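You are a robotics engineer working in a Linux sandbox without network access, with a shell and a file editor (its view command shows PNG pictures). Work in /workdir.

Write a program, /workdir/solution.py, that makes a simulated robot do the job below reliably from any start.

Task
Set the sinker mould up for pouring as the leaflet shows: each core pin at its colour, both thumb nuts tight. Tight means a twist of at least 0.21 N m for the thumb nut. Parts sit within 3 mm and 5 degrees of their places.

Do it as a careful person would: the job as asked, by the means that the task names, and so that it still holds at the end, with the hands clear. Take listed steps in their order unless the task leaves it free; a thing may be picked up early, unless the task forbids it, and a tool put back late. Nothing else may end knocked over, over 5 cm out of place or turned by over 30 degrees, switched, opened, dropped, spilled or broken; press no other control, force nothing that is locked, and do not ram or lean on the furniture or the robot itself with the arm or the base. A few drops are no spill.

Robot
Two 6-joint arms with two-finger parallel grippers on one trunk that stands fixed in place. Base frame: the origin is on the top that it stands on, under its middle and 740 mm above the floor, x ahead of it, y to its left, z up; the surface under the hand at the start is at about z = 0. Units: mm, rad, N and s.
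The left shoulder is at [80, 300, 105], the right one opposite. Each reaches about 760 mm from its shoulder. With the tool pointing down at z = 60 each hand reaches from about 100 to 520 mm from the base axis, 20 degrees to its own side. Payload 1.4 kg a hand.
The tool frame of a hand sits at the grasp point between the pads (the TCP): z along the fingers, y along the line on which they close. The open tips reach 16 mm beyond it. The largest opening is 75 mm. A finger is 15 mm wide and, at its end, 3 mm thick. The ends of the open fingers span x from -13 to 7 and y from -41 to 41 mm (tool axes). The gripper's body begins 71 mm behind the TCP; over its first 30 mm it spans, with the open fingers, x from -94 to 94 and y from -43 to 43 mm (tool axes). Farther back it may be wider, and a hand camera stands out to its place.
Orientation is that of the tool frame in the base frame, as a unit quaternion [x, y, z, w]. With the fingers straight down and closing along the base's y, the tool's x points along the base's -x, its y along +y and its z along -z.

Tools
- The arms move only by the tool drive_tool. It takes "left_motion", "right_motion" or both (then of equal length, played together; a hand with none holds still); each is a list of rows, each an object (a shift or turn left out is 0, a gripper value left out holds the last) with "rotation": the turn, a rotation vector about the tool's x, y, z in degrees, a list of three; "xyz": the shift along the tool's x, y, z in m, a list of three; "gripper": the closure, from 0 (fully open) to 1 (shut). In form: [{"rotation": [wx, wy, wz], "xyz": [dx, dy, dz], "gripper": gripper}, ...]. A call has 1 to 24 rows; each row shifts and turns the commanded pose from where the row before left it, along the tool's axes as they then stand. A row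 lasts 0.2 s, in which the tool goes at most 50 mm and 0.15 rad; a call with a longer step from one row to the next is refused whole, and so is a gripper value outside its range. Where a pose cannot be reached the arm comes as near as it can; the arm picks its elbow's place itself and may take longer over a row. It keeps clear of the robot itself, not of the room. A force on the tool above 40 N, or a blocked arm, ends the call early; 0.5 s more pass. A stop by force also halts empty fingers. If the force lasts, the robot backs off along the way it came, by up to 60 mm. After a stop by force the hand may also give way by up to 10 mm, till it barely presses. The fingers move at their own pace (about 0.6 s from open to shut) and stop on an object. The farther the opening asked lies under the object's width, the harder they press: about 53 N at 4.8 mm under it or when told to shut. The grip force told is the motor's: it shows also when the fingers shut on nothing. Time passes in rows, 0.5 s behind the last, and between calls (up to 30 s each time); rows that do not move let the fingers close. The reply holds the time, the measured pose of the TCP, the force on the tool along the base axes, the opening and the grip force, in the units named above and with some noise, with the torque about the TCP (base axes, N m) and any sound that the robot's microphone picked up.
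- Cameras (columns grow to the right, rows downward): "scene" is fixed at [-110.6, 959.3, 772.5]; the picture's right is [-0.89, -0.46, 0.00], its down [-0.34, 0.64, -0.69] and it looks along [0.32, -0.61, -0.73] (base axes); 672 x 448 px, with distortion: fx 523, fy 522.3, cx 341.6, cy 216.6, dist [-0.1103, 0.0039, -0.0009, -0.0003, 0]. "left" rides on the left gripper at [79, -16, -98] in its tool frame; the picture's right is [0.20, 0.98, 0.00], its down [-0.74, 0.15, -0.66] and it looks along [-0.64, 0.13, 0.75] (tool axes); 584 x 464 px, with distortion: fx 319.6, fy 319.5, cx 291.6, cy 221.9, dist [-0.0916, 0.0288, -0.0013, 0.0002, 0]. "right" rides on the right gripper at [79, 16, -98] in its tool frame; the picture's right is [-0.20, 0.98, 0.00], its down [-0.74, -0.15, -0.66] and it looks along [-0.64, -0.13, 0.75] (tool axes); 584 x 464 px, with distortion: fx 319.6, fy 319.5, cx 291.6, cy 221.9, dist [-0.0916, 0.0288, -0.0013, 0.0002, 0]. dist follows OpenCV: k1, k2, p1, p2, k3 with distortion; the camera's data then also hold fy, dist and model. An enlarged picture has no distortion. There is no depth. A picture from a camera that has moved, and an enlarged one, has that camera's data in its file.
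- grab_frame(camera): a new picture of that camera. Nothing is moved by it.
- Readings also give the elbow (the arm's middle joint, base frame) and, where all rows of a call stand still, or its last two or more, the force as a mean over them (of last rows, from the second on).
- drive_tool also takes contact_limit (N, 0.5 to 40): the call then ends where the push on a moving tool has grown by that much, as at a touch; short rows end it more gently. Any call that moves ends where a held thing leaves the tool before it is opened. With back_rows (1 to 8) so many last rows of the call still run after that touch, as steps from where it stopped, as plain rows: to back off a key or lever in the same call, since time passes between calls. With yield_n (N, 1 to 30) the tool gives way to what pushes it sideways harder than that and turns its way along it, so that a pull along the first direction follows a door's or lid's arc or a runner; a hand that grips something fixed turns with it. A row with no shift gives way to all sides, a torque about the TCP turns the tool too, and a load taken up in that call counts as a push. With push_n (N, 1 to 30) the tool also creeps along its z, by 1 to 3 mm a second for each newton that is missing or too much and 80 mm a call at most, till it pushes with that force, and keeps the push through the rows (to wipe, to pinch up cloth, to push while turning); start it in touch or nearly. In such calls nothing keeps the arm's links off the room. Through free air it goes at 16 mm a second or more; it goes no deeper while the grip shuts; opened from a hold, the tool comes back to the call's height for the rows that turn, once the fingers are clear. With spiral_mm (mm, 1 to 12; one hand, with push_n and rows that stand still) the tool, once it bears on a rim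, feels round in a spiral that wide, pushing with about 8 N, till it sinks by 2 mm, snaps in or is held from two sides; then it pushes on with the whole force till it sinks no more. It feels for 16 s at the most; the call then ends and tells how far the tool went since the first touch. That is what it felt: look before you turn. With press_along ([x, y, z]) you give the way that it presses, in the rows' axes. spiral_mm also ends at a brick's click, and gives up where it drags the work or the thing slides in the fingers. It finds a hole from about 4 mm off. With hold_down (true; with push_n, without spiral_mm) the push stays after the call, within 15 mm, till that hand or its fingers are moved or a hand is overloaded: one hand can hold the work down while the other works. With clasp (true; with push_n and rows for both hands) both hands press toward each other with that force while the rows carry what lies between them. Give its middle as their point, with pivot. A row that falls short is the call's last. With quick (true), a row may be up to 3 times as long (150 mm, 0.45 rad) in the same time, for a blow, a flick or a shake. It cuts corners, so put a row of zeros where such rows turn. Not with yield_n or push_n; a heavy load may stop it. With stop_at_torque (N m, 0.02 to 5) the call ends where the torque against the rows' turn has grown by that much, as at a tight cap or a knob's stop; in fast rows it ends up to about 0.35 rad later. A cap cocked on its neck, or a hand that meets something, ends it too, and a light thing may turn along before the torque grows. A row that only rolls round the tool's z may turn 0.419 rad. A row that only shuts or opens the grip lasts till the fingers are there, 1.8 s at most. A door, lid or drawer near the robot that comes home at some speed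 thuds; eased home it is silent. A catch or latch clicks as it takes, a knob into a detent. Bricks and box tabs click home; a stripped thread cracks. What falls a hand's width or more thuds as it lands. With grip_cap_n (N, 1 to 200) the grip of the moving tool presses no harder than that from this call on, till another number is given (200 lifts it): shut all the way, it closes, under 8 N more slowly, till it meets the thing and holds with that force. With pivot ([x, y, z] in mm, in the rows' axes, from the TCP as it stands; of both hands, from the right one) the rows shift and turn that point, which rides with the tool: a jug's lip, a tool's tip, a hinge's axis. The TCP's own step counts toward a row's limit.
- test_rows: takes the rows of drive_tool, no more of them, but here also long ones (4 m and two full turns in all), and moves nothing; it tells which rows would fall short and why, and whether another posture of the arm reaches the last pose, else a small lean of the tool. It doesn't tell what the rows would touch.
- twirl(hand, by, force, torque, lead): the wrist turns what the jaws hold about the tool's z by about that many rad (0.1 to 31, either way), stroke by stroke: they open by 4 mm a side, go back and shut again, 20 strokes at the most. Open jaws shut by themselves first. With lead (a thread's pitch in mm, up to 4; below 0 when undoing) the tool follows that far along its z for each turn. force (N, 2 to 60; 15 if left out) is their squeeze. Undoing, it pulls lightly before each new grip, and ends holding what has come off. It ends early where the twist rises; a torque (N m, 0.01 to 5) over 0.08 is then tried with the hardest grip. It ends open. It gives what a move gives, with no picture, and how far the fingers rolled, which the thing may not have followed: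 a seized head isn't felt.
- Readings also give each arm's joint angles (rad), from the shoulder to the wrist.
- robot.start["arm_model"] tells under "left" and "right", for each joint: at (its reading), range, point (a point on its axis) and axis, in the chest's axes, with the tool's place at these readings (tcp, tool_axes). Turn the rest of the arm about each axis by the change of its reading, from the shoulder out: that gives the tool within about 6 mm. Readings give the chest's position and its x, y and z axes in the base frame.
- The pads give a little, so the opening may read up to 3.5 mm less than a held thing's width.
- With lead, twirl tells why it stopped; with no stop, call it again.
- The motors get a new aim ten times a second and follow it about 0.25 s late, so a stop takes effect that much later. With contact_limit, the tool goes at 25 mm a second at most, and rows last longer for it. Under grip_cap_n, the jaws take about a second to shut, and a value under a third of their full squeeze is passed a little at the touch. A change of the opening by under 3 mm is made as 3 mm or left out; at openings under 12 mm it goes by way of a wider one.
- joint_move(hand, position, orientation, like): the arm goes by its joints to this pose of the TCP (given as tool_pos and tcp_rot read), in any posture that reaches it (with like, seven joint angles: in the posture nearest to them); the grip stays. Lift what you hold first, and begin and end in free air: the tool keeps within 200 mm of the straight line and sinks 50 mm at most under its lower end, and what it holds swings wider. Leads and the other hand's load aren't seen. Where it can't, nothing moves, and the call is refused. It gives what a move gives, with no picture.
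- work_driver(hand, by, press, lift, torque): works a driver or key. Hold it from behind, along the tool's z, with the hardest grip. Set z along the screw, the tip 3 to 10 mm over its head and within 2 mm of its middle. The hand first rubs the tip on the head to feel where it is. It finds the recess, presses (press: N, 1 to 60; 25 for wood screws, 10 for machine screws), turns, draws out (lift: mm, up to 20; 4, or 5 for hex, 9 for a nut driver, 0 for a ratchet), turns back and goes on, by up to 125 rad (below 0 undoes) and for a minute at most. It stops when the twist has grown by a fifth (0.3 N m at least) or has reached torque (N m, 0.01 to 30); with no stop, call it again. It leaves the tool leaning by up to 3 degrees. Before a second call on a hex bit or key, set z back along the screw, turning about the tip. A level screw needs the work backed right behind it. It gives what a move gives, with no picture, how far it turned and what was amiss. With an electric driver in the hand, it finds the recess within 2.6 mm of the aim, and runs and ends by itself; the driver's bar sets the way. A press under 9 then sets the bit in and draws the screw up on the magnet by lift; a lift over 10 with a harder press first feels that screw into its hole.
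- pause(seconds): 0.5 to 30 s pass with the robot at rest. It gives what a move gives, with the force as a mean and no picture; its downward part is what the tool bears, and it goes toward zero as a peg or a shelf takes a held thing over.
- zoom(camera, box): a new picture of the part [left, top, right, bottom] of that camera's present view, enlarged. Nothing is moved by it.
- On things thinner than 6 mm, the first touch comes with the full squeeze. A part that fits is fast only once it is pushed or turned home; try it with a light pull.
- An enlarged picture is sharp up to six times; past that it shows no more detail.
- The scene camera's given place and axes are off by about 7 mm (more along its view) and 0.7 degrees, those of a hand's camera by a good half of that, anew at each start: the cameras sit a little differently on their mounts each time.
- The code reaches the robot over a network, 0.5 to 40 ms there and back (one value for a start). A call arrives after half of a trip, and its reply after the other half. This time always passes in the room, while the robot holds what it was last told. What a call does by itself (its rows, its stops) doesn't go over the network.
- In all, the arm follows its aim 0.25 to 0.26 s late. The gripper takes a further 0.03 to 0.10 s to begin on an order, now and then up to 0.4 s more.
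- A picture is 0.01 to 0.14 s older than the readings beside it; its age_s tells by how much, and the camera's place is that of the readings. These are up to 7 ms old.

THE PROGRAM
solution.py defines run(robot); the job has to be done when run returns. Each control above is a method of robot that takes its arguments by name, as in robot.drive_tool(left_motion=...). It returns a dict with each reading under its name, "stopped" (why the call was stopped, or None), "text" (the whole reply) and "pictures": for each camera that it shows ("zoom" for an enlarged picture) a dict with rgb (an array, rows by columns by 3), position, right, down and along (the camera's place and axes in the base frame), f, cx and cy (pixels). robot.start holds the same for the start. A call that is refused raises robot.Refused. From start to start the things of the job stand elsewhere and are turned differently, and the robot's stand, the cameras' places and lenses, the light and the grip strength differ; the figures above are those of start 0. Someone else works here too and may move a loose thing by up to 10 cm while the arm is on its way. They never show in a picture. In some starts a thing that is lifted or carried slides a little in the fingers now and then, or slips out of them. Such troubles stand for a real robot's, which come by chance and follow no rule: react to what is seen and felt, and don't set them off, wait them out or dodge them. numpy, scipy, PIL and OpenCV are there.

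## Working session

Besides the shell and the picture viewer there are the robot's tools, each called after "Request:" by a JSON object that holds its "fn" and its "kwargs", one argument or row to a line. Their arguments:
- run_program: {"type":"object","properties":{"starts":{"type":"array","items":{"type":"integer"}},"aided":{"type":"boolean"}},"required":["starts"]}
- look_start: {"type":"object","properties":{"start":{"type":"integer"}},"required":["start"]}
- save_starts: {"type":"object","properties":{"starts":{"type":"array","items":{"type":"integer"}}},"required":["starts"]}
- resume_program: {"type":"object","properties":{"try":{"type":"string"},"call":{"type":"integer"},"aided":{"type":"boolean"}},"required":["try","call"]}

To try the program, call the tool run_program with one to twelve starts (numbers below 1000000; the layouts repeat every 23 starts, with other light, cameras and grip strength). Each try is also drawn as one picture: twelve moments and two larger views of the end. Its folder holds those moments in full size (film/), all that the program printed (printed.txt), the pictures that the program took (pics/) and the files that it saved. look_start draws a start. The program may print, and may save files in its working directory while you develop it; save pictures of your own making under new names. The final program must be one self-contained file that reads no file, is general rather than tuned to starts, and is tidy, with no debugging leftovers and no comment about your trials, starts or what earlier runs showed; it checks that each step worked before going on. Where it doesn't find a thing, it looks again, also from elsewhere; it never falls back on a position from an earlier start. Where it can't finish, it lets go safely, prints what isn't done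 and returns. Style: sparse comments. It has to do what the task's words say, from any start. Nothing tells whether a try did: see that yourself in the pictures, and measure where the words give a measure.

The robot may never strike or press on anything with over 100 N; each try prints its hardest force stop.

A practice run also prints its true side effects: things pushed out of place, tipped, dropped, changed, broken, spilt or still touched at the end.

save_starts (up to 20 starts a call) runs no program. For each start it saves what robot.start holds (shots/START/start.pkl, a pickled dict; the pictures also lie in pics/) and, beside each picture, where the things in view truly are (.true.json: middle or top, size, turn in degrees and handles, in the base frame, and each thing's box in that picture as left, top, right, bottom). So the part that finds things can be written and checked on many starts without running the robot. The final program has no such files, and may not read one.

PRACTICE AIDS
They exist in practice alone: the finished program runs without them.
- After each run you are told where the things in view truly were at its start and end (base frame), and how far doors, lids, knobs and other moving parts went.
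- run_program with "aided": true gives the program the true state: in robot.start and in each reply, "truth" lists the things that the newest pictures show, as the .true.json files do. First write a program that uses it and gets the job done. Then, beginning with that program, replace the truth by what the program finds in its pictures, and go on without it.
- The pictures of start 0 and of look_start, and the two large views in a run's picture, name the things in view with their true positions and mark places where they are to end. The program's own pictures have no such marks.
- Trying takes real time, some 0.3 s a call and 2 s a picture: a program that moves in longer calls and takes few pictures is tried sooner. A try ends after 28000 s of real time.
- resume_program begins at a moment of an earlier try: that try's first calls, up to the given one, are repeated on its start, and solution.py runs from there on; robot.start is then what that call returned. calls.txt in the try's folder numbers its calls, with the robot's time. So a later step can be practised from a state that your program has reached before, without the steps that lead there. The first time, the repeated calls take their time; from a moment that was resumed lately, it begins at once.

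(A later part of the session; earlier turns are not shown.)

Request:
{"fn": "run_program", "kwargs": {
  "starts": [25,31,43,23,24,26,28,29,30,32,33,35]
}}

```text
start 25: the program ran to its end; ended at 1100 s after 786 calls; force stops 0; side effects: none; picture: runs/023_start25/film.png
truly, at the start (base frame, mm): steel dowel middle [278.0, 477.0, 5.0], turned 180.0 degrees; steel dowel middle [245.0, 620.0, 22.0], turned 94.0 degrees; red core pin middle [191.0, 453.0, 8.0], turned -146.0 degrees; yellow core pin middle [78.0, 647.0, 6.0], turned 47.0 degrees; blue core pin middle [93.0, 502.0, 6.0], turned 14.0 degrees; mould top middle [398.0, 346.0, 8.0], turned -93.0 degrees; steel spacer middle [383.0, 213.0, 5.0], turned 11.0 degrees; steel spacer middle [435.0, 156.0, 5.0], turned 113.0 degrees; thumb nut middle [225.0, 213.0, 8.0], turned -112.0 degrees; thumb nut middle [265.0, 157.0, 8.0], turned 44.0 degrees; red sight bead middle [417.0, -180.0, 10.0], turned -90.0 degrees; large brass ring middle [352.0, -175.0, 5.0], turned -90.0 degrees; sinker mould leaflet middle [573.0, 379.0, 133.0], turned -92.0 degrees; black band middle [277.0, -185.0, 5.0], turned -90.0 degrees; orange crown middle [377.0, -95.0, 15.0], turned -90.0 degrees; lime antenna middle [382.0, 60.0, 38.0], turned -90.0 degrees
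truly, at the end (base frame, mm): steel dowel middle [295.0, 414.0, 27.0], turned 100.0 degrees; red core pin middle [267.0, 393.0, 26.0], turned -90.0 degrees; yellow core pin middle [267.0, 360.0, 26.0], turned -90.0 degrees; blue core pin middle [267.0, 327.0, 26.0], turned -90.0 degrees; mould top middle [281.0, 360.0, 34.0], turned -90.0 degrees; steel spacer middle [276.0, 433.0, 47.0], turned 43.0 degrees; steel spacer middle [276.0, 288.0, 47.0], turned 99.0 degrees; thumb nut middle [276.0, 432.0, 67.0], turned -60.0 degrees; thumb nut middle [276.0, 288.0, 61.0], turned -42.0 degrees; black band middle [277.0, -185.0, 5.0], turned -90.0 degrees; large brass ring middle [352.0, -175.0, 5.0], turned -90.0 degrees; pin board middle [307.0, 585.0, 10.0], turned -89.0 degrees; red sight bead middle [417.0, -180.0, 10.0], turned -90.0 degrees; orange crown middle [377.0, -95.0, 15.0], turned -90.0 degrees; float stem middle [222.0, 60.0, 86.0], turned -90.0 degrees; balsa belly middle [302.0, 60.0, 34.0], turned -90.0 degrees
Not done: thumb nuts (a nut does not go home).

start 31: the program ran to its end; ended at 1679 s after 1244 calls; force stops 0; side effects: none; picture: runs/023_start31/film.png
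truly, at the start (base frame, mm): steel dowel middle [222.0, 0.0, 14.0], turned -125.0 degrees; steel dowel middle [352.0, -87.0, 22.0], turned -115.0 degrees; red core pin middle [222.0, 76.0, 9.0], turned 87.0 degrees; yellow core pin middle [179.0, 201.0, 6.0], turned 74.0 degrees; blue core pin middle [56.0, 105.0, 6.0], turned 84.0 degrees; mould top middle [426.0, -1.0, 8.0], turned -98.0 degrees; steel spacer middle [494.0, -124.0, 5.0], turned 115.0 degrees; steel spacer middle [132.0, -46.0, 5.0], turned 42.0 degrees; thumb nut middle [424.0, -137.0, 8.0], turned -104.0 degrees; thumb nut middle [196.0, -184.0, 8.0], turned 104.0 degrees; lime antenna middle [432.0, -290.0, 38.0], turned -90.0 degrees; balsa belly middle [352.0, -290.0, 34.0], turned -90.0 degrees; peg board middle [354.0, -290.0, 17.0], turned -90.0 degrees; float stem middle [272.0, -290.0, 86.0], turned -90.0 degrees; white collar middle [417.0, -375.0, 5.0], turned -90.0 degrees; pin board middle [357.0, 197.0, 10.0], turned -90.0 degrees
truly, at the end (base frame, mm): steel dowel middle [345.0, 64.0, 27.0], turned 173.0 degrees; steel dowel middle [345.0, -44.0, 27.0], turned 6.0 degrees; red core pin middle [317.0, 43.0, 26.0], turned -90.0 degrees; yellow core pin middle [317.0, 10.0, 26.0], turned -91.0 degrees; blue core pin middle [317.0, -23.0, 26.0], turned -90.0 degrees; mould top middle [331.0, 10.0, 34.0], turned -90.0 degrees; steel spacer middle [326.0, -61.0, 47.0], turned 60.0 degrees; steel spacer middle [326.0, 81.0, 47.0], turned 116.0 degrees; thumb nut middle [424.0, -137.0, 8.0], turned -104.0 degrees; thumb nut middle [326.0, -62.0, 62.0], turned 35.0 degrees; small steel ring middle [257.0, -520.0, 5.0], turned -90.0 degrees; float stem middle [272.0, -290.0,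 86.0], turned -90.0 degrees; pin board middle [357.0, 197.0, 10.0], turned -90.0 degrees; black band middle [327.0, -535.0, 5.0], turned -90.0 degrees; balsa belly middle [352.0, -290.0, 34.0], turned -90.0 degrees; large brass ring middle [402.0, -525.0, 5.0], turned -90.0 degrees
Not done: thumb nuts (a nut does not go home).

start 43: the program ran to its end; ended at 1368 s after 1003 calls; force stops 0; side effects: none; picture: runs/023_start43/film.png
truly, at the start (base frame, mm): steel dowel middle [389.0, 638.0, 14.0], turned 125.0 degrees; steel dowel middle [201.0, 248.0, 14.0], turned -3.0 degrees; red core pin middle [210.0, 470.0, 14.0], turned 143.0 degrees; yellow core pin middle [243.0, 639.0, 7.0], turned 110.0 degrees; blue core pin middle [193.0, 547.0, 14.0], turned 92.0 degrees; mould top middle [405.0, 356.0, 8.0], turned 85.0 degrees; steel spacer middle [92.0, 465.0, 5.0], turned -75.0 degrees; steel spacer middle [85.0, 180.0, 5.0], turned -101.0 degrees; thumb nut middle [416.0, 215.0, 8.0], turned -125.0 degrees; thumb nut middle [307.0, 145.0, 8.0], turned -87.0 degrees; red sight bead middle [417.0, -180.0, 10.0], turned -90.0 degrees; large brass ring middle [352.0, -175.0, 5.0], turned -90.0 degrees; sinker mould leaflet middle [568.0, 408.0, 133.0], turned -92.0 degrees; black band middle [277.0, -185.0, 5.0], turned -90.0 degrees; orange crown middle [377.0, -95.0, 15.0], turned -90.0 degrees; lime antenna middle [382.0, 60.0, 38.0], turned -90.0 degrees
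truly, at the end (base frame, mm): steel dowel middle [295.0, 414.0, 27.0], turned -72.0 degrees; steel dowel middle [295.0, 306.0, 27.0], turned 29.0 degrees; red core pin middle [267.0, 393.0, 26.0], turned -90.0 degrees; yellow core pin middle [266.0, 360.0, 26.0], turned 89.0 degrees; blue core pin middle [267.0, 327.0, 26.0], turned -90.0 degrees; mould top middle [281.0, 360.0, 34.0], turned -90.0 degrees; steel spacer middle [276.0, 288.0, 47.0], turned -165.0 degrees; steel spacer middle [276.0, 433.0, 47.0], turned 38.0 degrees; thumb nut middle [416.0, 215.0, 8.0], turned -125.0 degrees; thumb nut middle [276.0, 432.0, 61.0], turned -129.0 degrees; large brass ring middle [352.0, -175.0, 5.0], turned -90.0 degrees; pin board middle [307.0, 541.0, 10.0], turned -93.0 degrees; red sight bead middle [417.0, -180.0, 10.0], turned -90.0 degrees; orange crown middle [377.0, -95.0, 15.0], turned -90.0 degrees; float stem middle [221.0, 60.0, 86.0], turned -95.0 degrees; balsa belly middle [302.0, 60.0, 34.0], turned -90.0 degrees
Not done: thumb nuts (a nut does not go home).

start 23: the program ran to its end; ended at 1636 s after 1090 calls; force stops 0; side effects: none; picture: runs/023_start23/film.png
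truly, at the start (base frame, mm): steel dowel middle [99.0, 586.0, 14.0], turned -172.0 degrees; steel dowel middle [318.0, 629.0, 14.0], turned -160.0 degrees; red core pin middle [79.0, 460.0, 6.0], turned 133.0 degrees; yellow core pin middle [199.0, 674.0, 6.0], turned 85.0 degrees; blue core pin middle [273.0, 537.0, 15.0], turned -87.0 degrees; mould top middle [384.0, 224.0, 8.0], turned 81.0 degrees; steel spacer middle [340.0, 357.0, 5.0], turned 159.0 degrees; steel spacer middle [68.0, 132.0, 5.0], turned 43.0 degrees; thumb nut middle [279.0, 192.0, 8.0], turned 82.0 degrees; thumb nut middle [224.0, 159.0, 8.0], turned -119.0 degrees; red sight bead middle [417.0, -180.0, 10.0], turned -90.0 degrees; large brass ring middle [352.0, -175.0, 5.0], turned -90.0 degrees; black band middle [277.0, -185.0, 5.0], turned -90.0 degrees; sinker mould leaflet middle [551.0, 434.0, 133.0], turned -88.0 degrees; orange crown middle [377.0, -95.0, 15.0], turned -90.0 degrees; lime antenna middle [382.0, 60.0, 38.0], turned -90.0 degrees
truly, at the end (base frame, mm): steel dowel middle [295.0, 306.0, 27.0], turned 159.0 degrees; steel dowel middle [295.0, 414.0, 27.0], turned 64.0 degrees; red core pin middle [267.0, 393.0, 26.0], turned -90.0 degrees; yellow core pin middle [267.0, 360.0, 26.0], turned -89.0 degrees; blue core pin middle [267.0, 327.0, 26.0], turned -89.0 degrees; mould top middle [281.0, 360.0, 34.0], turned -90.0 degrees; steel spacer middle [276.0, 288.0, 47.0], turned 144.0 degrees; steel spacer middle [277.0, 432.0, 47.0], turned 147.0 degrees; thumb nut middle [276.0, 432.0, 67.0], turned 134.0 degrees; thumb nut middle [276.0, 288.0, 62.0], turned 36.0 degrees; pin board middle [320.0, 539.0, 10.0], turned -87.0 degrees; red sight bead middle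 [417.0, -180.0, 10.0], turned -90.0 degrees; float stem middle [222.0, 60.0, 86.0], turned -90.0 degrees; sinker mould leaflet middle [551.0, 434.0, 133.0], turned -88.0 degrees; balsa belly middle [302.0, 60.0, 34.0], turned -90.0 degrees; pike float leaflet middle [581.0, -65.0, 133.0], turned -90.0 degrees
Not done: thumb nuts (a nut does not go home).

start 24: the program ran to its end; ended at 994 s after 703 calls; force stops 0; side effects: none; picture: runs/023_start24/film.png
truly, at the start (base frame, mm): steel dowel middle [117.0, 480.0, 14.0], turned -62.0 degrees; steel dowel middle [173.0, 259.0, 14.0], turned -174.0 degrees; red core pin middle [274.0, 405.0, 14.0], turned -92.0 degrees; yellow core pin middle [225.0, 563.0, 6.0], turned 135.0 degrees; blue core pin middle [276.0, 449.0, 15.0], turned -92.0 degrees; mould top middle [391.0, 138.0, 8.0], turned -108.0 degrees; steel spacer middle [384.0, 307.0, 5.0], turned -158.0 degrees; steel spacer middle [156.0, 218.0, 5.0], turned 37.0 degrees; thumb nut middle [280.0, 106.0, 8.0], turned -93.0 degrees; thumb nut middle [184.0, 38.0, 8.0], turned -66.0 degrees; red sight bead middle [417.0, -280.0, 10.0], turned -90.0 degrees; large brass ring middle [352.0, -275.0, 5.0], turned -90.0 degrees; orange crown middle [377.0, -195.0, 15.0], turned -90.0 degrees; sinker mould leaflet middle [566.0, 265.0, 133.0], turned -90.0 degrees; black band middle [277.0, -285.0, 5.0], turned -90.0 degrees; pin board middle [323.0, 447.0, 10.0], turned -92.0 degrees
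truly, at the end (base frame, mm): steel dowel middle [295.0, 206.0, 27.0], turned -151.0 degrees; steel dowel middle [295.0, 314.0, 27.0], turned 111.0 degrees; red core pin middle [267.0, 293.0, 26.0], turned -90.0 degrees; yellow core pin middle [266.0, 260.0, 26.0], turned -90.0 degrees; blue core pin middle [266.0, 227.0, 26.0], turned -90.0 degrees; mould top middle [282.0, 260.0, 34.0], turned -90.0 degrees; steel spacer middle [277.0, 332.0, 47.0], turned -160.0 degrees; steel spacer middle [277.0, 188.0, 47.0], turned 36.0 degrees; thumb nut middle [276.0, 332.0, 67.0], turned -75.0 degrees; thumb nut middle [276.0, 188.0, 62.0], turned -120.0 degrees; black band middle [277.0, -285.0, 5.0], turned -90.0 degrees; small steel ring middle [207.0, -270.0, 5.0], turned -90.0 degrees; large brass ring middle [352.0, -275.0, 5.0], turned -90.0 degrees; orange crown middle [377.0, -195.0, 15.0], turned -90.0 degrees; red sight bead middle [417.0, -280.0, 10.0], turned -90.0 degrees; pin board middle [323.0, 447.0, 10.0], turned -92.0 degrees
Not done: thumb nuts (a nut does not go home).

start 26: the program ran to its end; ended at 1203 s after 855 calls; force stops 0; side effects: none; picture: runs/023_start26/film.png
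truly, at the start (base frame, mm): steel dowel middle [551.0, 277.0, 14.0], turned 30.0 degrees; steel dowel middle [394.0, 14.0, 14.0], turned -106.0 degrees; red core pin middle [270.0, 80.0, 15.0], turned -5.0 degrees; yellow core pin middle [159.0, 236.0, 6.0], turned 140.0 degrees; blue core pin middle [106.0, 0.0, 6.0], turned 178.0 degrees; mould top middle [335.0, 312.0, 8.0], turned -9.0 degrees; steel spacer middle [452.0, 12.0, 5.0], turned -78.0 degrees; steel spacer middle [492.0, 69.0, 5.0], turned -160.0 degrees; thumb nut middle [414.0, -91.0, 8.0], turned -145.0 degrees; thumb nut middle [410.0, -214.0, 8.0], turned -32.0 degrees; lime antenna middle [432.0, -290.0, 38.0], turned -90.0 degrees; balsa belly middle [352.0, -290.0, 34.0], turned -90.0 degrees; peg board middle [354.0, -290.0, 17.0], turned -90.0 degrees; white collar middle [417.0, -375.0, 5.0], turned -90.0 degrees; pin board middle [357.0, 197.0, 10.0], turned -90.0 degrees; orange crown middle [427.0, -445.0, 15.0], turned -90.0 degrees
truly, at the end (base frame, mm): steel dowel middle [345.0, -44.0, 27.0], turned -166.0 degrees; red core pin middle [317.0, 43.0, 26.0], turned -90.0 degrees; yellow core pin middle [316.0, 10.0, 26.0], turned -90.0 degrees; blue core pin middle [316.0, -23.0, 26.0], turned -90.0 degrees; mould top middle [332.0, 10.0, 34.0], turned -90.0 degrees; steel spacer middle [326.0, 83.0, 47.0], turned -107.0 degrees; steel spacer middle [327.0, -62.0, 47.0], turned 154.0 degrees; thumb nut middle [326.0, -62.0, 61.0], turned -118.0 degrees; thumb nut middle [410.0, -214.0, 8.0], turned -32.0 degrees; float stem middle [272.0, -290.0, 86.0], turned -90.0 degrees; balsa belly middle [352.0, -290.0, 34.0], turned -90.0 degrees; peg board middle [354.0, -290.0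, 17.0], turned -90.0 degrees; lime antenna middle [432.0, -290.0, 38.0], turned -90.0 degrees; pin board middle [357.0, 197.0, 10.0], turned -90.0 degrees; white collar middle [417.0, -375.0, 5.0], turned -90.0 degrees; orange crown middle [427.0, -445.0, 15.0], turned -90.0 degrees
Not done: thumb nuts (a nut does not go home).

start 28: the program ran to its end; ended at 1183 s after 863 calls; force stops 0; side effects: none; picture: runs/023_start28/film.png
truly, at the start (base frame, mm): steel dowel middle [163.0, 499.0, 14.0], turned -103.0 degrees; steel dowel middle [385.0, 678.0, 14.0], turned -175.0 degrees; red core pin middle [174.0, 430.0, 8.0], turned -121.0 degrees; yellow core pin middle [258.0, 600.0, 14.0], turned -2.0 degrees; blue core pin middle [113.0, 559.0, 6.0], turned -106.0 degrees; mould top middle [396.0, 366.0, 8.0], turned 79.0 degrees; steel spacer middle [400.0, 168.0, 5.0], turned 43.0 degrees; steel spacer middle [313.0, 130.0, 5.0], turned 51.0 degrees; thumb nut middle [255.0, 194.0, 8.0], turned -115.0 degrees; thumb nut middle [406.0, 219.0, 8.0], turned -114.0 degrees; red sight bead middle [417.0, -180.0, 10.0], turned -90.0 degrees; large brass ring middle [352.0, -175.0, 5.0], turned -90.0 degrees; sinker mould leaflet middle [564.0, 395.0, 133.0], turned -90.0 degrees; black band middle [277.0, -185.0, 5.0], turned -90.0 degrees; orange crown middle [377.0, -95.0, 15.0], turned -90.0 degrees; lime antenna middle [382.0, 60.0, 38.0], turned -90.0 degrees
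truly, at the end (base frame, mm): steel dowel middle [295.0, 306.0, 27.0], turned -103.0 degrees; red core pin middle [267.0, 393.0, 26.0], turned -90.0 degrees; yellow core pin middle [266.0, 360.0, 26.0], turned -90.0 degrees; blue core pin middle [267.0, 327.0, 26.0], turned -91.0 degrees; mould top middle [282.0, 360.0, 34.0], turned -91.0 degrees; steel spacer middle [277.0, 432.0, 47.0], turned 64.0 degrees; steel spacer middle [276.0, 288.0, 47.0], turned 34.0 degrees; thumb nut middle [276.0, 432.0, 61.0], turned -109.0 degrees; thumb nut middle [406.0, 219.0, 8.0], turned -114.0 degrees; large brass ring middle [352.0, -175.0, 5.0], turned -90.0 degrees; red sight bead middle [417.0, -180.0, 10.0], turned -90.0 degrees; pin board middle [324.0, 558.0, 10.0], turned -91.0 degrees; orange crown middle [377.0, -95.0, 15.0], turned -90.0 degrees; white collar middle [367.0, -25.0, 5.0], turned -90.0 degrees; float stem middle [222.0, 60.0, 86.0], turned -90.0 degrees; balsa belly middle [302.0, 60.0, 34.0], turned -90.0 degrees
Not done: thumb nuts (a nut does not go home).

start 29: the program ran to its end; ended at 1115 s after 822 calls; force stops 0; side effects: none; picture: runs/023_start29/film.png
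truly, at the start (base frame, mm): steel dowel middle [269.0, 585.0, 22.0], turned 63.0 degrees; steel dowel middle [250.0, 701.0, 14.0], turned -77.0 degrees; red core pin middle [6.0, 451.0, 6.0], turned 94.0 degrees; yellow core pin middle [38.0, 656.0, 6.0], turned 117.0 degrees; blue core pin middle [126.0, 612.0, 9.0], turned -92.0 degrees; mould top middle [334.0, 383.0, 8.0], turned -79.0 degrees; steel spacer middle [306.0, 181.0, 5.0], turned -86.0 degrees; steel spacer middle [99.0, 413.0, 5.0], turned 25.0 degrees; thumb nut middle [183.0, 241.0, 8.0], turned 147.0 degrees; thumb nut middle [331.0, 240.0, 8.0], turned 22.0 degrees; sinker mould leaflet middle [528.0, 416.0, 133.0], turned -92.0 degrees; red sight bead middle [367.0, -130.0, 10.0], turned -90.0 degrees; lime antenna middle [332.0, 110.0, 38.0], turned -90.0 degrees; balsa belly middle [252.0, 110.0, 34.0], turned -90.0 degrees; black band middle [227.0, -135.0, 5.0], turned -90.0 degrees; peg board middle [254.0, 110.0, 17.0], turned -90.0 degrees
truly, at the end (base frame, mm): steel dowel middle [245.0, 356.0, 27.0], turned 78.0 degrees; steel dowel middle [245.0, 464.0, 27.0], turned 87.0 degrees; red core pin middle [217.0, 443.0, 26.0], turned -90.0 degrees; yellow core pin middle [217.0, 410.0, 26.0], turned -90.0 degrees; blue core pin middle [217.0, 377.0, 26.0], turned -90.0 degrees; mould top middle [231.0, 410.0, 34.0], turned -90.0 degrees; steel spacer middle [226.0, 339.0, 47.0], turned -102.0 degrees; steel spacer middle [225.0, 482.0, 47.0], turned -35.0 degrees; thumb nut middle [183.0, 241.0, 8.0], turned 147.0 degrees; thumb nut middle [226.0, 338.0, 62.0], turned 59.0 degrees; pin board middle [262.0, 592.0, 10.0], turned -94.0 degrees; black band middle [227.0, -135.0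, 5.0], turned -90.0 degrees; red sight bead middle [367.0, -130.0, 10.0], turned -90.0 degrees; orange crown middle [327.0, -45.0, 15.0], turned -90.0 degrees; sinker mould leaflet middle [528.0, 416.0, 133.0], turned -92.0 degrees; float stem middle [172.0, 110.0, 86.0], turned -90.0 degrees
Not done: thumb nuts (a nut does not go home).

start 30: the program ran to its end; ended at 1644 s after 1116 calls; force stops 0; side effects: none; picture: runs/023_start30/film.png
truly, at the start (base frame, mm): steel dowel middle [234.0, 538.0, 22.0], turned -68.0 degrees; steel dowel middle [140.0, 356.0, 14.0], turned -170.0 degrees; red core pin middle [206.0, 387.0, 15.0], turned 172.0 degrees; yellow core pin middle [107.0, 643.0, 6.0], turned -12.0 degrees; blue core pin middle [167.0, 578.0, 15.0], turned -103.0 degrees; mould top middle [399.0, 358.0, 8.0], turned -92.0 degrees; steel spacer middle [288.0, 187.0, 5.0], turned -169.0 degrees; steel spacer middle [411.0, 209.0, 5.0], turned 175.0 degrees; thumb nut middle [358.0, 211.0, 8.0], turned -81.0 degrees; red sight bead middle [417.0, -180.0, 10.0], turned -90.0 degrees; large brass ring middle [352.0, -175.0, 5.0], turned -90.0 degrees; sinker mould leaflet middle [561.0, 385.0, 133.0], turned -93.0 degrees; black band middle [277.0, -185.0, 5.0], turned -90.0 degrees; orange crown middle [377.0, -95.0, 15.0], turned -90.0 degrees; lime antenna middle [382.0, 60.0, 38.0], turned -90.0 degrees; small steel ring middle [207.0, -170.0, 5.0], turned -90.0 degrees
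truly, at the end (base frame, mm): steel dowel middle [295.0, 306.0, 27.0], turned -81.0 degrees; steel dowel middle [295.0, 414.0, 27.0], turned 100.0 degrees; red core pin middle [267.0, 393.0, 26.0], turned -90.0 degrees; yellow core pin middle [267.0, 360.0, 26.0], turned -91.0 degrees; blue core pin middle [268.0, 327.0, 26.0], turned -90.0 degrees; mould top middle [282.0, 360.0, 34.0], turned -90.0 degrees; steel spacer middle [277.0, 289.0, 47.0], turned -170.0 degrees; steel spacer middle [276.0, 432.0, 47.0], turned -125.0 degrees; thumb nut middle [276.0, 432.0, 67.0], turned -29.0 degrees; thumb nut middle [276.0, 288.0, 61.0], turned -67.0 degrees; pin board middle [212.0, 568.0, 10.0], turned -103.0 degrees; black band middle [277.0, -185.0, 5.0], turned -90.0 degrees; small steel ring middle [207.0, -170.0, 5.0], turned -90.0 degrees; large brass ring middle [352.0, -175.0, 5.0], turned -90.0 degrees; red sight bead middle [417.0, -180.0, 10.0], turned -90.0 degrees; orange crown middle [377.0, -95.0, 15.0], turned -90.0 degrees
Not done: thumb nuts (a nut does not go home).

start 32: the program ran to its end; ended at 354 s after 259 calls; force stops 0; side effects: mould yellow is still touched; picture: runs/023_start32/film.png
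truly, at the start (base frame, mm): steel dowel middle [421.0, 259.0, 14.0], turned 137.0 degrees; steel dowel middle [281.0, 468.0, 14.0], turned -148.0 degrees; red core pin middle [192.0, 260.0, 7.0], turned 115.0 degrees; yellow core pin middle [60.0, 452.0, 6.0], turned 106.0 degrees; blue core pin middle [194.0, 359.0, 9.0], turned 27.0 degrees; mould top middle [399.0, 134.0, 8.0], turned 66.0 degrees; thumb nut middle [137.0, 84.0, 8.0], turned 129.0 degrees; thumb nut middle [239.0, -14.0, 8.0], turned -178.0 degrees; orange crown middle [377.0, -295.0, 15.0], turned -90.0 degrees; white collar middle [367.0, -225.0, 5.0], turned -90.0 degrees; red sight bead middle [417.0, -380.0, 10.0], turned -90.0 degrees; pin board middle [307.0, 347.0, 10.0], turned -90.0 degrees; large brass ring middle [352.0, -375.0, 5.0], turned -90.0 degrees; lime antenna middle [382.0, -140.0, 38.0], turned -90.0 degrees; pike float leaflet middle [581.0, -265.0, 133.0], turned -90.0 degrees; black band middle [277.0, -385.0, 5.0], turned -90.0 degrees
truly, at the end (base frame, mm): steel dowel middle [295.0, 106.0, 27.0], turned 122.0 degrees; steel dowel middle [295.0, 214.0, 27.0], turned 137.0 degrees; red core pin middle [192.0, 260.0, 7.0], turned 115.0 degrees; yellow core pin middle [183.0, 503.0, 279.0], turned -33.0 degrees; blue core pin middle [194.0, 359.0, 9.0], turned 27.0 degrees; mould top middle [399.0, 134.0, 8.0], turned 66.0 degrees; thumb nut middle [239.0, -14.0, 8.0], turned -178.0 degrees; large brass ring middle [352.0, -375.0, 5.0], turned -90.0 degrees; orange crown middle [377.0, -295.0, 15.0], turned -90.0 degrees; red sight bead middle [417.0, -380.0, 10.0], turned -90.0 degrees; float stem middle [222.0, -140.0, 86.0], turned -90.0 degrees; pin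 board middle [307.0, 347.0, 10.0], turned -90.0 degrees; white collar middle [367.0, -225.0, 5.0], turned -90.0 degrees; balsa belly middle [302.0, -140.0, 34.0], turned -90.0 degrees; peg board middle [304.0, -140.0, 17.0], turned -90.0 degrees; lime antenna middle [382.0, -140.0, 38.0], turned -90.0 degrees
Not done: core pins, top half, spacers, thumb nuts (out of reach).

start 33: the program ran to its end; ended at 1526 s after 1057 calls; force stops 0; side effects: none; picture: runs/023_start33/film.png
truly, at the start (base frame, mm): steel dowel middle [487.0, 189.0, 14.0], turned -22.0 degrees; steel dowel middle [225.0, 296.0, 14.0], turned 11.0 degrees; red core pin middle [179.0, 135.0, 8.0], turned -22.0 degrees; yellow core pin middle [336.0, 321.0, 6.0], turned 0.0 degrees; blue core pin middle [210.0, 241.0, 14.0], turned 107.0 degrees; mould top middle [436.0, -42.0, 8.0], turned -77.0 degrees; steel spacer middle [240.0, 61.0, 5.0], turned -144.0 degrees; steel spacer middle [330.0, -125.0, 5.0], turned -82.0 degrees; thumb nut middle [270.0, -139.0, 8.0], turned 100.0 degrees; thumb nut middle [419.0, -172.0, 8.0], turned 18.0 degrees; lime antenna middle [432.0, -290.0, 38.0], turned -90.0 degrees; balsa belly middle [352.0, -290.0, 34.0], turned -90.0 degrees; peg board middle [354.0, -290.0, 17.0], turned -90.0 degrees; float stem middle [272.0, -290.0, 86.0], turned -90.0 degrees; white collar middle [417.0, -375.0, 5.0], turned -90.0 degrees; pin board middle [307.0, 190.0, 10.0], turned -96.0 degrees
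truly, at the end (base frame, mm): steel dowel middle [345.0, -44.0, 27.0], turned -36.0 degrees; red core pin middle [317.0, 43.0, 26.0], turned -90.0 degrees; yellow core pin middle [316.0, 10.0, 26.0], turned -90.0 degrees; blue core pin middle [317.0, -23.0, 26.0], turned -90.0 degrees; mould top middle [332.0, 11.0, 34.0], turned -90.0 degrees; steel spacer middle [326.0, 83.0, 47.0], turned -114.0 degrees; steel spacer middle [325.0, -62.0, 47.0], turned -68.0 degrees; thumb nut middle [326.0, 82.0, 62.0], turned 61.0 degrees; thumb nut middle [419.0, -172.0, 8.0], turned 18.0 degrees; float stem middle [272.0, -290.0, 86.0], turned -90.0 degrees; balsa belly middle [352.0, -290.0, 34.0], turned -90.0 degrees; pin board middle [308.0, 189.0, 10.0], turned -96.0 degrees; small steel ring middle [257.0, -520.0, 5.0], turned -90.0 degrees; peg board middle [354.0, -290.0, 17.0], turned -90.0 degrees; black band middle [327.0, -535.0, 5.0], turned -90.0 degrees; white collar middle [417.0, -375.0, 5.0], turned -90.0 degrees
Not done: thumb nuts (a nut does not go home).

start 35: the program ran to its end; ended at 1154 s after 837 calls; force stops 0; side effects: none; picture: runs/023_start35/film.png
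truly, at the start (base frame, mm): steel dowel middle [395.0, 472.0, 14.0], turned 171.0 degrees; steel dowel middle [211.0, 319.0, 22.0], turned -65.0 degrees; red core pin middle [160.0, 503.0, 10.0], turned -41.0 degrees; yellow core pin middle [140.0, 712.0, 6.0], turned 35.0 degrees; blue core pin middle [1.0, 520.0, 6.0], turned 11.0 degrees; mould top middle [331.0, 404.0, 8.0], turned -93.0 degrees; steel spacer middle [403.0, 541.0, 5.0], turned -83.0 degrees; steel spacer middle [246.0, 216.0, 5.0], turned 46.0 degrees; thumb nut middle [254.0, 283.0, 8.0], turned -22.0 degrees; thumb nut middle [343.0, 212.0, 8.0], turned -48.0 degrees; sinker mould leaflet middle [530.0, 426.0, 133.0], turned -91.0 degrees; red sight bead middle [367.0, -130.0, 10.0], turned -90.0 degrees; large brass ring middle [302.0, -125.0, 5.0], turned -90.0 degrees; peg board middle [254.0, 110.0, 17.0], turned -90.0 degrees; black band middle [227.0, -135.0, 5.0], turned -90.0 degrees; orange crown middle [327.0, -45.0, 15.0], turned -90.0 degrees
truly, at the end (base frame, mm): steel dowel middle [245.0, 356.0, 27.0], turned 83.0 degrees; red core pin middle [218.0, 443.0, 26.0], turned -89.0 degrees; yellow core pin middle [217.0, 410.0, 26.0], turned -90.0 degrees; blue core pin middle [217.0, 377.0, 26.0], turned -90.0 degrees; mould top middle [232.0, 410.0, 34.0], turned -90.0 degrees; steel spacer middle [226.0, 483.0, 47.0], turned -99.0 degrees; thumb nut middle [254.0, 283.0, 8.0], turned -22.0 degrees; thumb nut middle [226.0, 338.0, 61.0], turned 88.0 degrees; pin board middle [257.0, 597.0, 10.0], turned -90.0 degrees; red sight bead middle [367.0, -130.0, 10.0], turned -90.0 degrees; sinker mould leaflet middle [530.0, 426.0, 133.0], turned -91.0 degrees; float stem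 middle [172.0, 110.0, 86.0], turned -90.0 degrees; pike float leaflet middle [531.0, -15.0, 133.0], turned -90.0 degrees; balsa belly middle [252.0, 110.0, 34.0], turned -90.0 degrees
Not done: thumb nuts (a nut does not go home).
```

```bash
cd /workdir; ls; ls src; wc -l src/*; cat build.sh
```

```text
build.sh
dev
old
pics
runs
shots
solution.py
src
src_018
src_022
start0
tmp
00_geom.py
10_shapes.py
20_vision.py
30_arms.py
40_world.py
50_eyes.py
60_plan.py
70_work.py
80_job.py
   145 src/00_geom.py
   340 src/10_shapes.py
   306 src/20_vision.py
   276 src/30_arms.py
   165 src/40_world.py
   354 src/50_eyes.py
   174 src/60_plan.py
   226 src/70_work.py
   352 src/80_job.py
  2338 total
#!/bin/bash
# build.sh [dev tails...]
cat src/*.py > solution.py
if [ $# -gt 0 ]; then cat dev/log.py >> solution.py; for t in "$@"; do cat dev/$t.py >> solution.py; done; fi
python -m pyflakes solution.py 2>/dev/null | head; python -c "import ast;ast.parse(open('solution.py').read())"
```

```bash
cd /workdir; for d in runs/023_start*; do echo $d; grep -E "placed nut|TROUBLE|MISHAP" $d/log.txt | cut -c1-200 | head -12; done
```

```text
runs/023_start23
[192 267s] TROUBLE in insert the dowel is not at its place
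[475 675s] TROUBLE in insert the spacer does not go down
[477 677s] TROUBLE in install the spacer does not go down
[477 677s] MISHAP free_hands
[623 888s] TROUBLE in insert stopped in row 19 (left hand): the held thing left the tool; the commanded pose is now the measured one
[625 891s] TROUBLE in install stopped in row 19 (left hand): the held thing left the tool; the commanded pose is now the measured one
[625 891s] MISHAP free_hands
[913 1373s] TROUBLE in insert the nut does not go in
[915 1375s] TROUBLE in install the nut does not go in
[915 1375s] MISHAP free_hands
[979 1462s] placed nut 0.77 [ 0.17  0.63  7.52 -0.16 -0.1   0.  ]
[984 1464s] placed nut 0.76 [ 0.29  0.6   7.39 -0.14 -0.11  0.  ]
runs/023_start24
[177 245s] TROUBLE in insert the dowel is not at its place
[495 674s] TROUBLE in insert stopped in row 19 (left hand): the held thing left the tool; the commanded pose is now the measured one
[497 677s] TROUBLE in install stopped in row 19 (left hand): the held thing left the tool; the commanded pose is now the measured one
[497 677s] MISHAP free_hands
[590 804s] placed nut 0.75 [ 0.15 -0.13  6.8  -0.23 -0.08 -0.  ]
[595 806s] placed nut 0.76 [ 0.03 -0.14  6.9  -0.22 -0.05  0.  ]
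[610 836s] placed nut 0.74 [ 0.13 -0.19  6.08 -0.1   0.05 -0.  ]
[623 862s] placed nut 0.77 [-0.02 -0.06  5.55 -0.04  0.07 -0.  ]
[636 888s] placed nut 0.75 [ 0.12 -0.12  4.57 -0.02  0.03 -0.  ]
[651 916s] placed nut 0.75 [-0.01 -0.09  3.95 -0.1   0.11 -0.  ]
[664 940s] placed nut 0.70 [ 0.25 -0.17  2.82 -0.06  0.05 -0.  ]
[677 966s] placed nut 0.41 [ 0.01 -0.16  2.29  0.07  0.07 -0.  ]
runs/023_start25
[271 388s] TROUBLE in insert the dowel is not at its place
[544 745s] TROUBLE in insert stopped in row 24 (left hand): the held thing left the tool; the commanded pose is now the measured one
[546 747s] TROUBLE in install stopped in row 24 (left hand): the held thing left the tool; the commanded pose is now the measured one
[546 747s] MISHAP free_hands
[673 905s] placed nut 0.77 [-0.05  0.66  6.96 -0.22 -0.09  0.  ]
[678 907s] placed nut 0.75 [-0.05  0.63  7.02 -0.1  -0.15  0.  ]
[693 937s] placed nut 0.74 [-0.02  0.69  5.99 -0.18  0.12 -0.  ]
[706 964s] placed nut 0.74 [ 0.12  0.63  5.02 -0.3   0.09 -0.  ]
[719 991s] placed nut 0.75 [-0.25  0.65  4.42 -0.23 -0.01 -0.  ]
[734 1018s] placed nut 0.72 [ 0.1   0.58  3.28 -0.26 -0.09  0.  ]
[747 1045s] placed nut 0.76 [ 0.02  0.57  2.38 -0.2  -0.06 -0.  ]
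[760 1072s] placed nut 0.43 [ 0.01  0.59  1.57 -0.04 -0.14  0.  ]
runs/023_start26
[168 198s] TROUBLE in insert the dowel is not at its place
[451 594s] TROUBLE in insert the top does not go down
[453 596s] TROUBLE in install the top does not go down
[453 596s] MISHAP free_hands
[707 957s] placed nut 0.72 [-0.05  0.26  6.68 -0.21 -0.07  0.  ]
[711 959s] placed nut 0.72 [-0.34  0.11  7.2  -0.18 -0.13  0.  ]
[726 988s] placed nut 0.75 [-0.06  0.14  5.91 -0.29  0.03  0.  ]
[741 1017s] placed nut 0.71 [-0.08  0.14  5.25  0.15  0.06  0.  ]
[754 1044s] placed nut 0.76 [-0.14  0.06  4.53 -0.18  0.17  0.  ]
[767 1070s] placed nut 0.76 [-0.16  0.15  3.72 -0.01  0.26  0.  ]
[780 1096s] placed nut 0.43 [ 0.07  0.04  2.6  -0.1   0.1  -0.  ]
[780 1096s] TROUBLE in tighten the nut is not at its place
runs/023_start28
[557 726s] TROUBLE in insert the spacer does not go down
[559 728s] TROUBLE in install the spacer does not go down
[559 728s] MISHAP free_hands
[720 966s] placed nut 0.67 [ 1.1  -0.15  4.53 -0.1   0.09 -0.  ]
[725 968s] placed nut 0.80 [-0.11 -0.04  7.22 -0.02 -0.24 -0.  ]
[740 998s] placed nut 0.74 [-0.09  0.2   6.46  0.01 -0.03  0.  ]
[753 1024s] placed nut 0.79 [0.08 0.33 5.45 0.05 0.1  0.  ]
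[766 1050s] placed nut 0.84 [-0.15  0.19  4.95  0.01  0.07  0.  ]
[781 1078s] placed nut 0.77 [0.2  0.39 3.74 0.12 0.12 0.  ]
[794 1104s] placed nut 0.85 [-0.1   0.2   3.31 -0.01  0.05 -0.  ]
[806 1119s] placed nut 0.42 [-0.14 -0.53  3.06  0.13 -0.14  0.  ]
[806 1119s] TROUBLE in tighten the nut is not at its place
runs/023_start29
[272 338s] TROUBLE in insert the dowel is not at its place
[543 686s] TROUBLE in install the fingers do not get down to the spacer
[543 686s] MISHAP free_hands
[565 722s] TROUBLE in install the fingers do not get down to the spacer
[565 722s] MISHAP free_hands
[709 930s] placed nut 0.80 [-0.18  0.93  6.97 -0.34 -0.2   0.  ]
[714 933s] placed nut 0.77 [ 0.11  0.97  6.44 -0.25 -0.29  0.  ]
[729 965s] placed nut 0.74 [ 0.42  0.89  5.47 -0.24 -0.09 -0.  ]
[742 993s] placed nut 0.79 [-0.34  0.98  5.24 -0.18  0.04  0.  ]
[755 1020s] placed nut 0.78 [ 0.21  0.93  4.03 -0.47  0.03 -0.  ]
[770 1047s] placed nut 0.43 [ 0.04  0.93  3.01 -0.17 -0.07 -0.  ]
[770 1047s] TROUBLE in tighten the nut is not at its place
runs/023_start30
[141 197s] TROUBLE in insert the dowel is not at its place
[160 222s] TROUBLE in install the fingers do not get down to the dowel
[160 222s] MISHAP free_hands
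[343 487s] TROUBLE in install the fingers do not get down to the yellow
[343 487s] MISHAP free_hands
[354 504s] TROUBLE in install the fingers do not get down to the yellow
[354 504s] MISHAP free_hands
[366 522s] TROUBLE in install the fingers do not get down to the yellow
[366 522s] MISHAP free_hands
[607 852s] TROUBLE in insert stopped in row 12 (left hand): the held thing left the tool; the commanded pose is now the measured one
[609 854s] TROUBLE in install stopped in row 12 (left hand): the held thing left the tool; the commanded pose is now the measured one
[609 854s] MISHAP free_hands
runs/023_start31
[187 247s] TROUBLE in insert the dowel is not at its place
[247 334s] TROUBLE in insert the dowel is not at its place
[404 524s] TROUBLE in install the yellow does not sit right
[404 524s] MISHAP free_hands
[1120 1468s] placed nut 0.75 [ 0.26  0.81  6.77 -0.22 -0.11  0.  ]
[1125 1470s] placed nut 0.73 [ 0.08  0.82  7.01 -0.21 -0.12  0.  ]
[1140 1500s] placed nut 0.75 [-0.23  0.65  6.68 -0.12  0.36 -0.  ]
[1153 1528s] placed nut 0.74 [0.24 0.79 5.32 0.04 0.14 0.  ]
[1166 1555s] placed nut 0.80 [-0.07  0.72  4.92 -0.13  0.1   0.  ]
[1181 1583s] placed nut 0.77 [-0.16  0.63  4.31 -0.17  0.1  -0.  ]
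[1194 1610s] placed nut 0.43 [ 0.08  0.65  3.14 -0.01  0.07  0.  ]
[1194 1610s] TROUBLE in tighten the nut is not at its place
runs/023_start32
[226 303s] TROUBLE in insert the dowel is not at its place
[255 346s] TROUBLE in install out of reach
[255 346s] MISHAP free_hands
[255 346s] TROUBLE in put_aside out of reach
[255 346s] TROUBLE in put_aside out of reach
[255 346s] TROUBLE in put_aside out of reach
[255 346s] MISHAP free_hands
[255 346s] TROUBLE in put_aside out of reach
[255 346s] TROUBLE in put_aside out of reach
[255 346s] TROUBLE in put_aside out of reach
runs/023_start33
[222 311s] TROUBLE in insert the dowel is not at its place
[288 413s] TROUBLE in insert the dowel is not at its place
[538 742s] TROUBLE in choose there is no way to take the blue
[538 742s] TROUBLE in install there is no way to take the blue
[538 742s] MISHAP free_hands
[706 1012s] TROUBLE in insert the top does not go down
[708 1014s] TROUBLE in install the top does not go down
[708 1014s] MISHAP free_hands
[950 1358s] placed nut 0.77 [ 0.79  0.38  7.65 -0.15  0.05  0.  ]
[955 1361s] placed nut 0.69 [ 0.63  0.39  7.46 -0.05 -0.09  0.  ]
[970 1391s] placed nut 0.70 [-0.08  0.47  6.12 -0.11 -0.13 -0.  ]
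[983 1417s] placed nut 0.69 [-0.08  0.5   5.28 -0.1  -0.2  -0.  ]
runs/023_start35
[191 288s] TROUBLE in insert the dowel is not at its place
[436 587s] MISHAP free_hands
[444 594s] MISHAP free_hands
[448 598s] MISHAP free_hands
[452 602s] MISHAP free_hands
[456 606s] MISHAP free_hands
[478 613s] TROUBLE in install the red is not at its place
[478 613s] MISHAP free_hands
[711 950s] placed nut 0.73 [ 0.18  0.41  6.76 -0.22 -0.21  0.  ]
[716 953s] placed nut 0.77 [-0.17  0.45  7.28 -0.17 -0.19  0.  ]
[731 982s] placed nut 0.75 [ 0.12  0.4   5.93 -0.25 -0.02 -0.  ]
[744 1008s] placed nut 0.80 [ 0.1   0.39  5.27 -0.09  0.07 -0.  ]
runs/023_start43
[134 180s] TROUBLE in insert the dowel is not at its place
[186 255s] TROUBLE in insert the dowel is not at its place
[281 371s] MISHAP free_hands
[354 469s] TROUBLE in install the red does not sit right
[354 469s] MISHAP free_hands
[374 496s] TROUBLE in choose there is no way to take the red
[374 496s] TROUBLE in install there is no way to take the red
[374 496s] MISHAP free_hands
[411 528s] TROUBLE in choose there is no way to take the red
[411 528s] TROUBLE in install there is no way to take the red
[411 528s] MISHAP free_hands
[538 701s] TROUBLE in choose there is no way to take the red
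```

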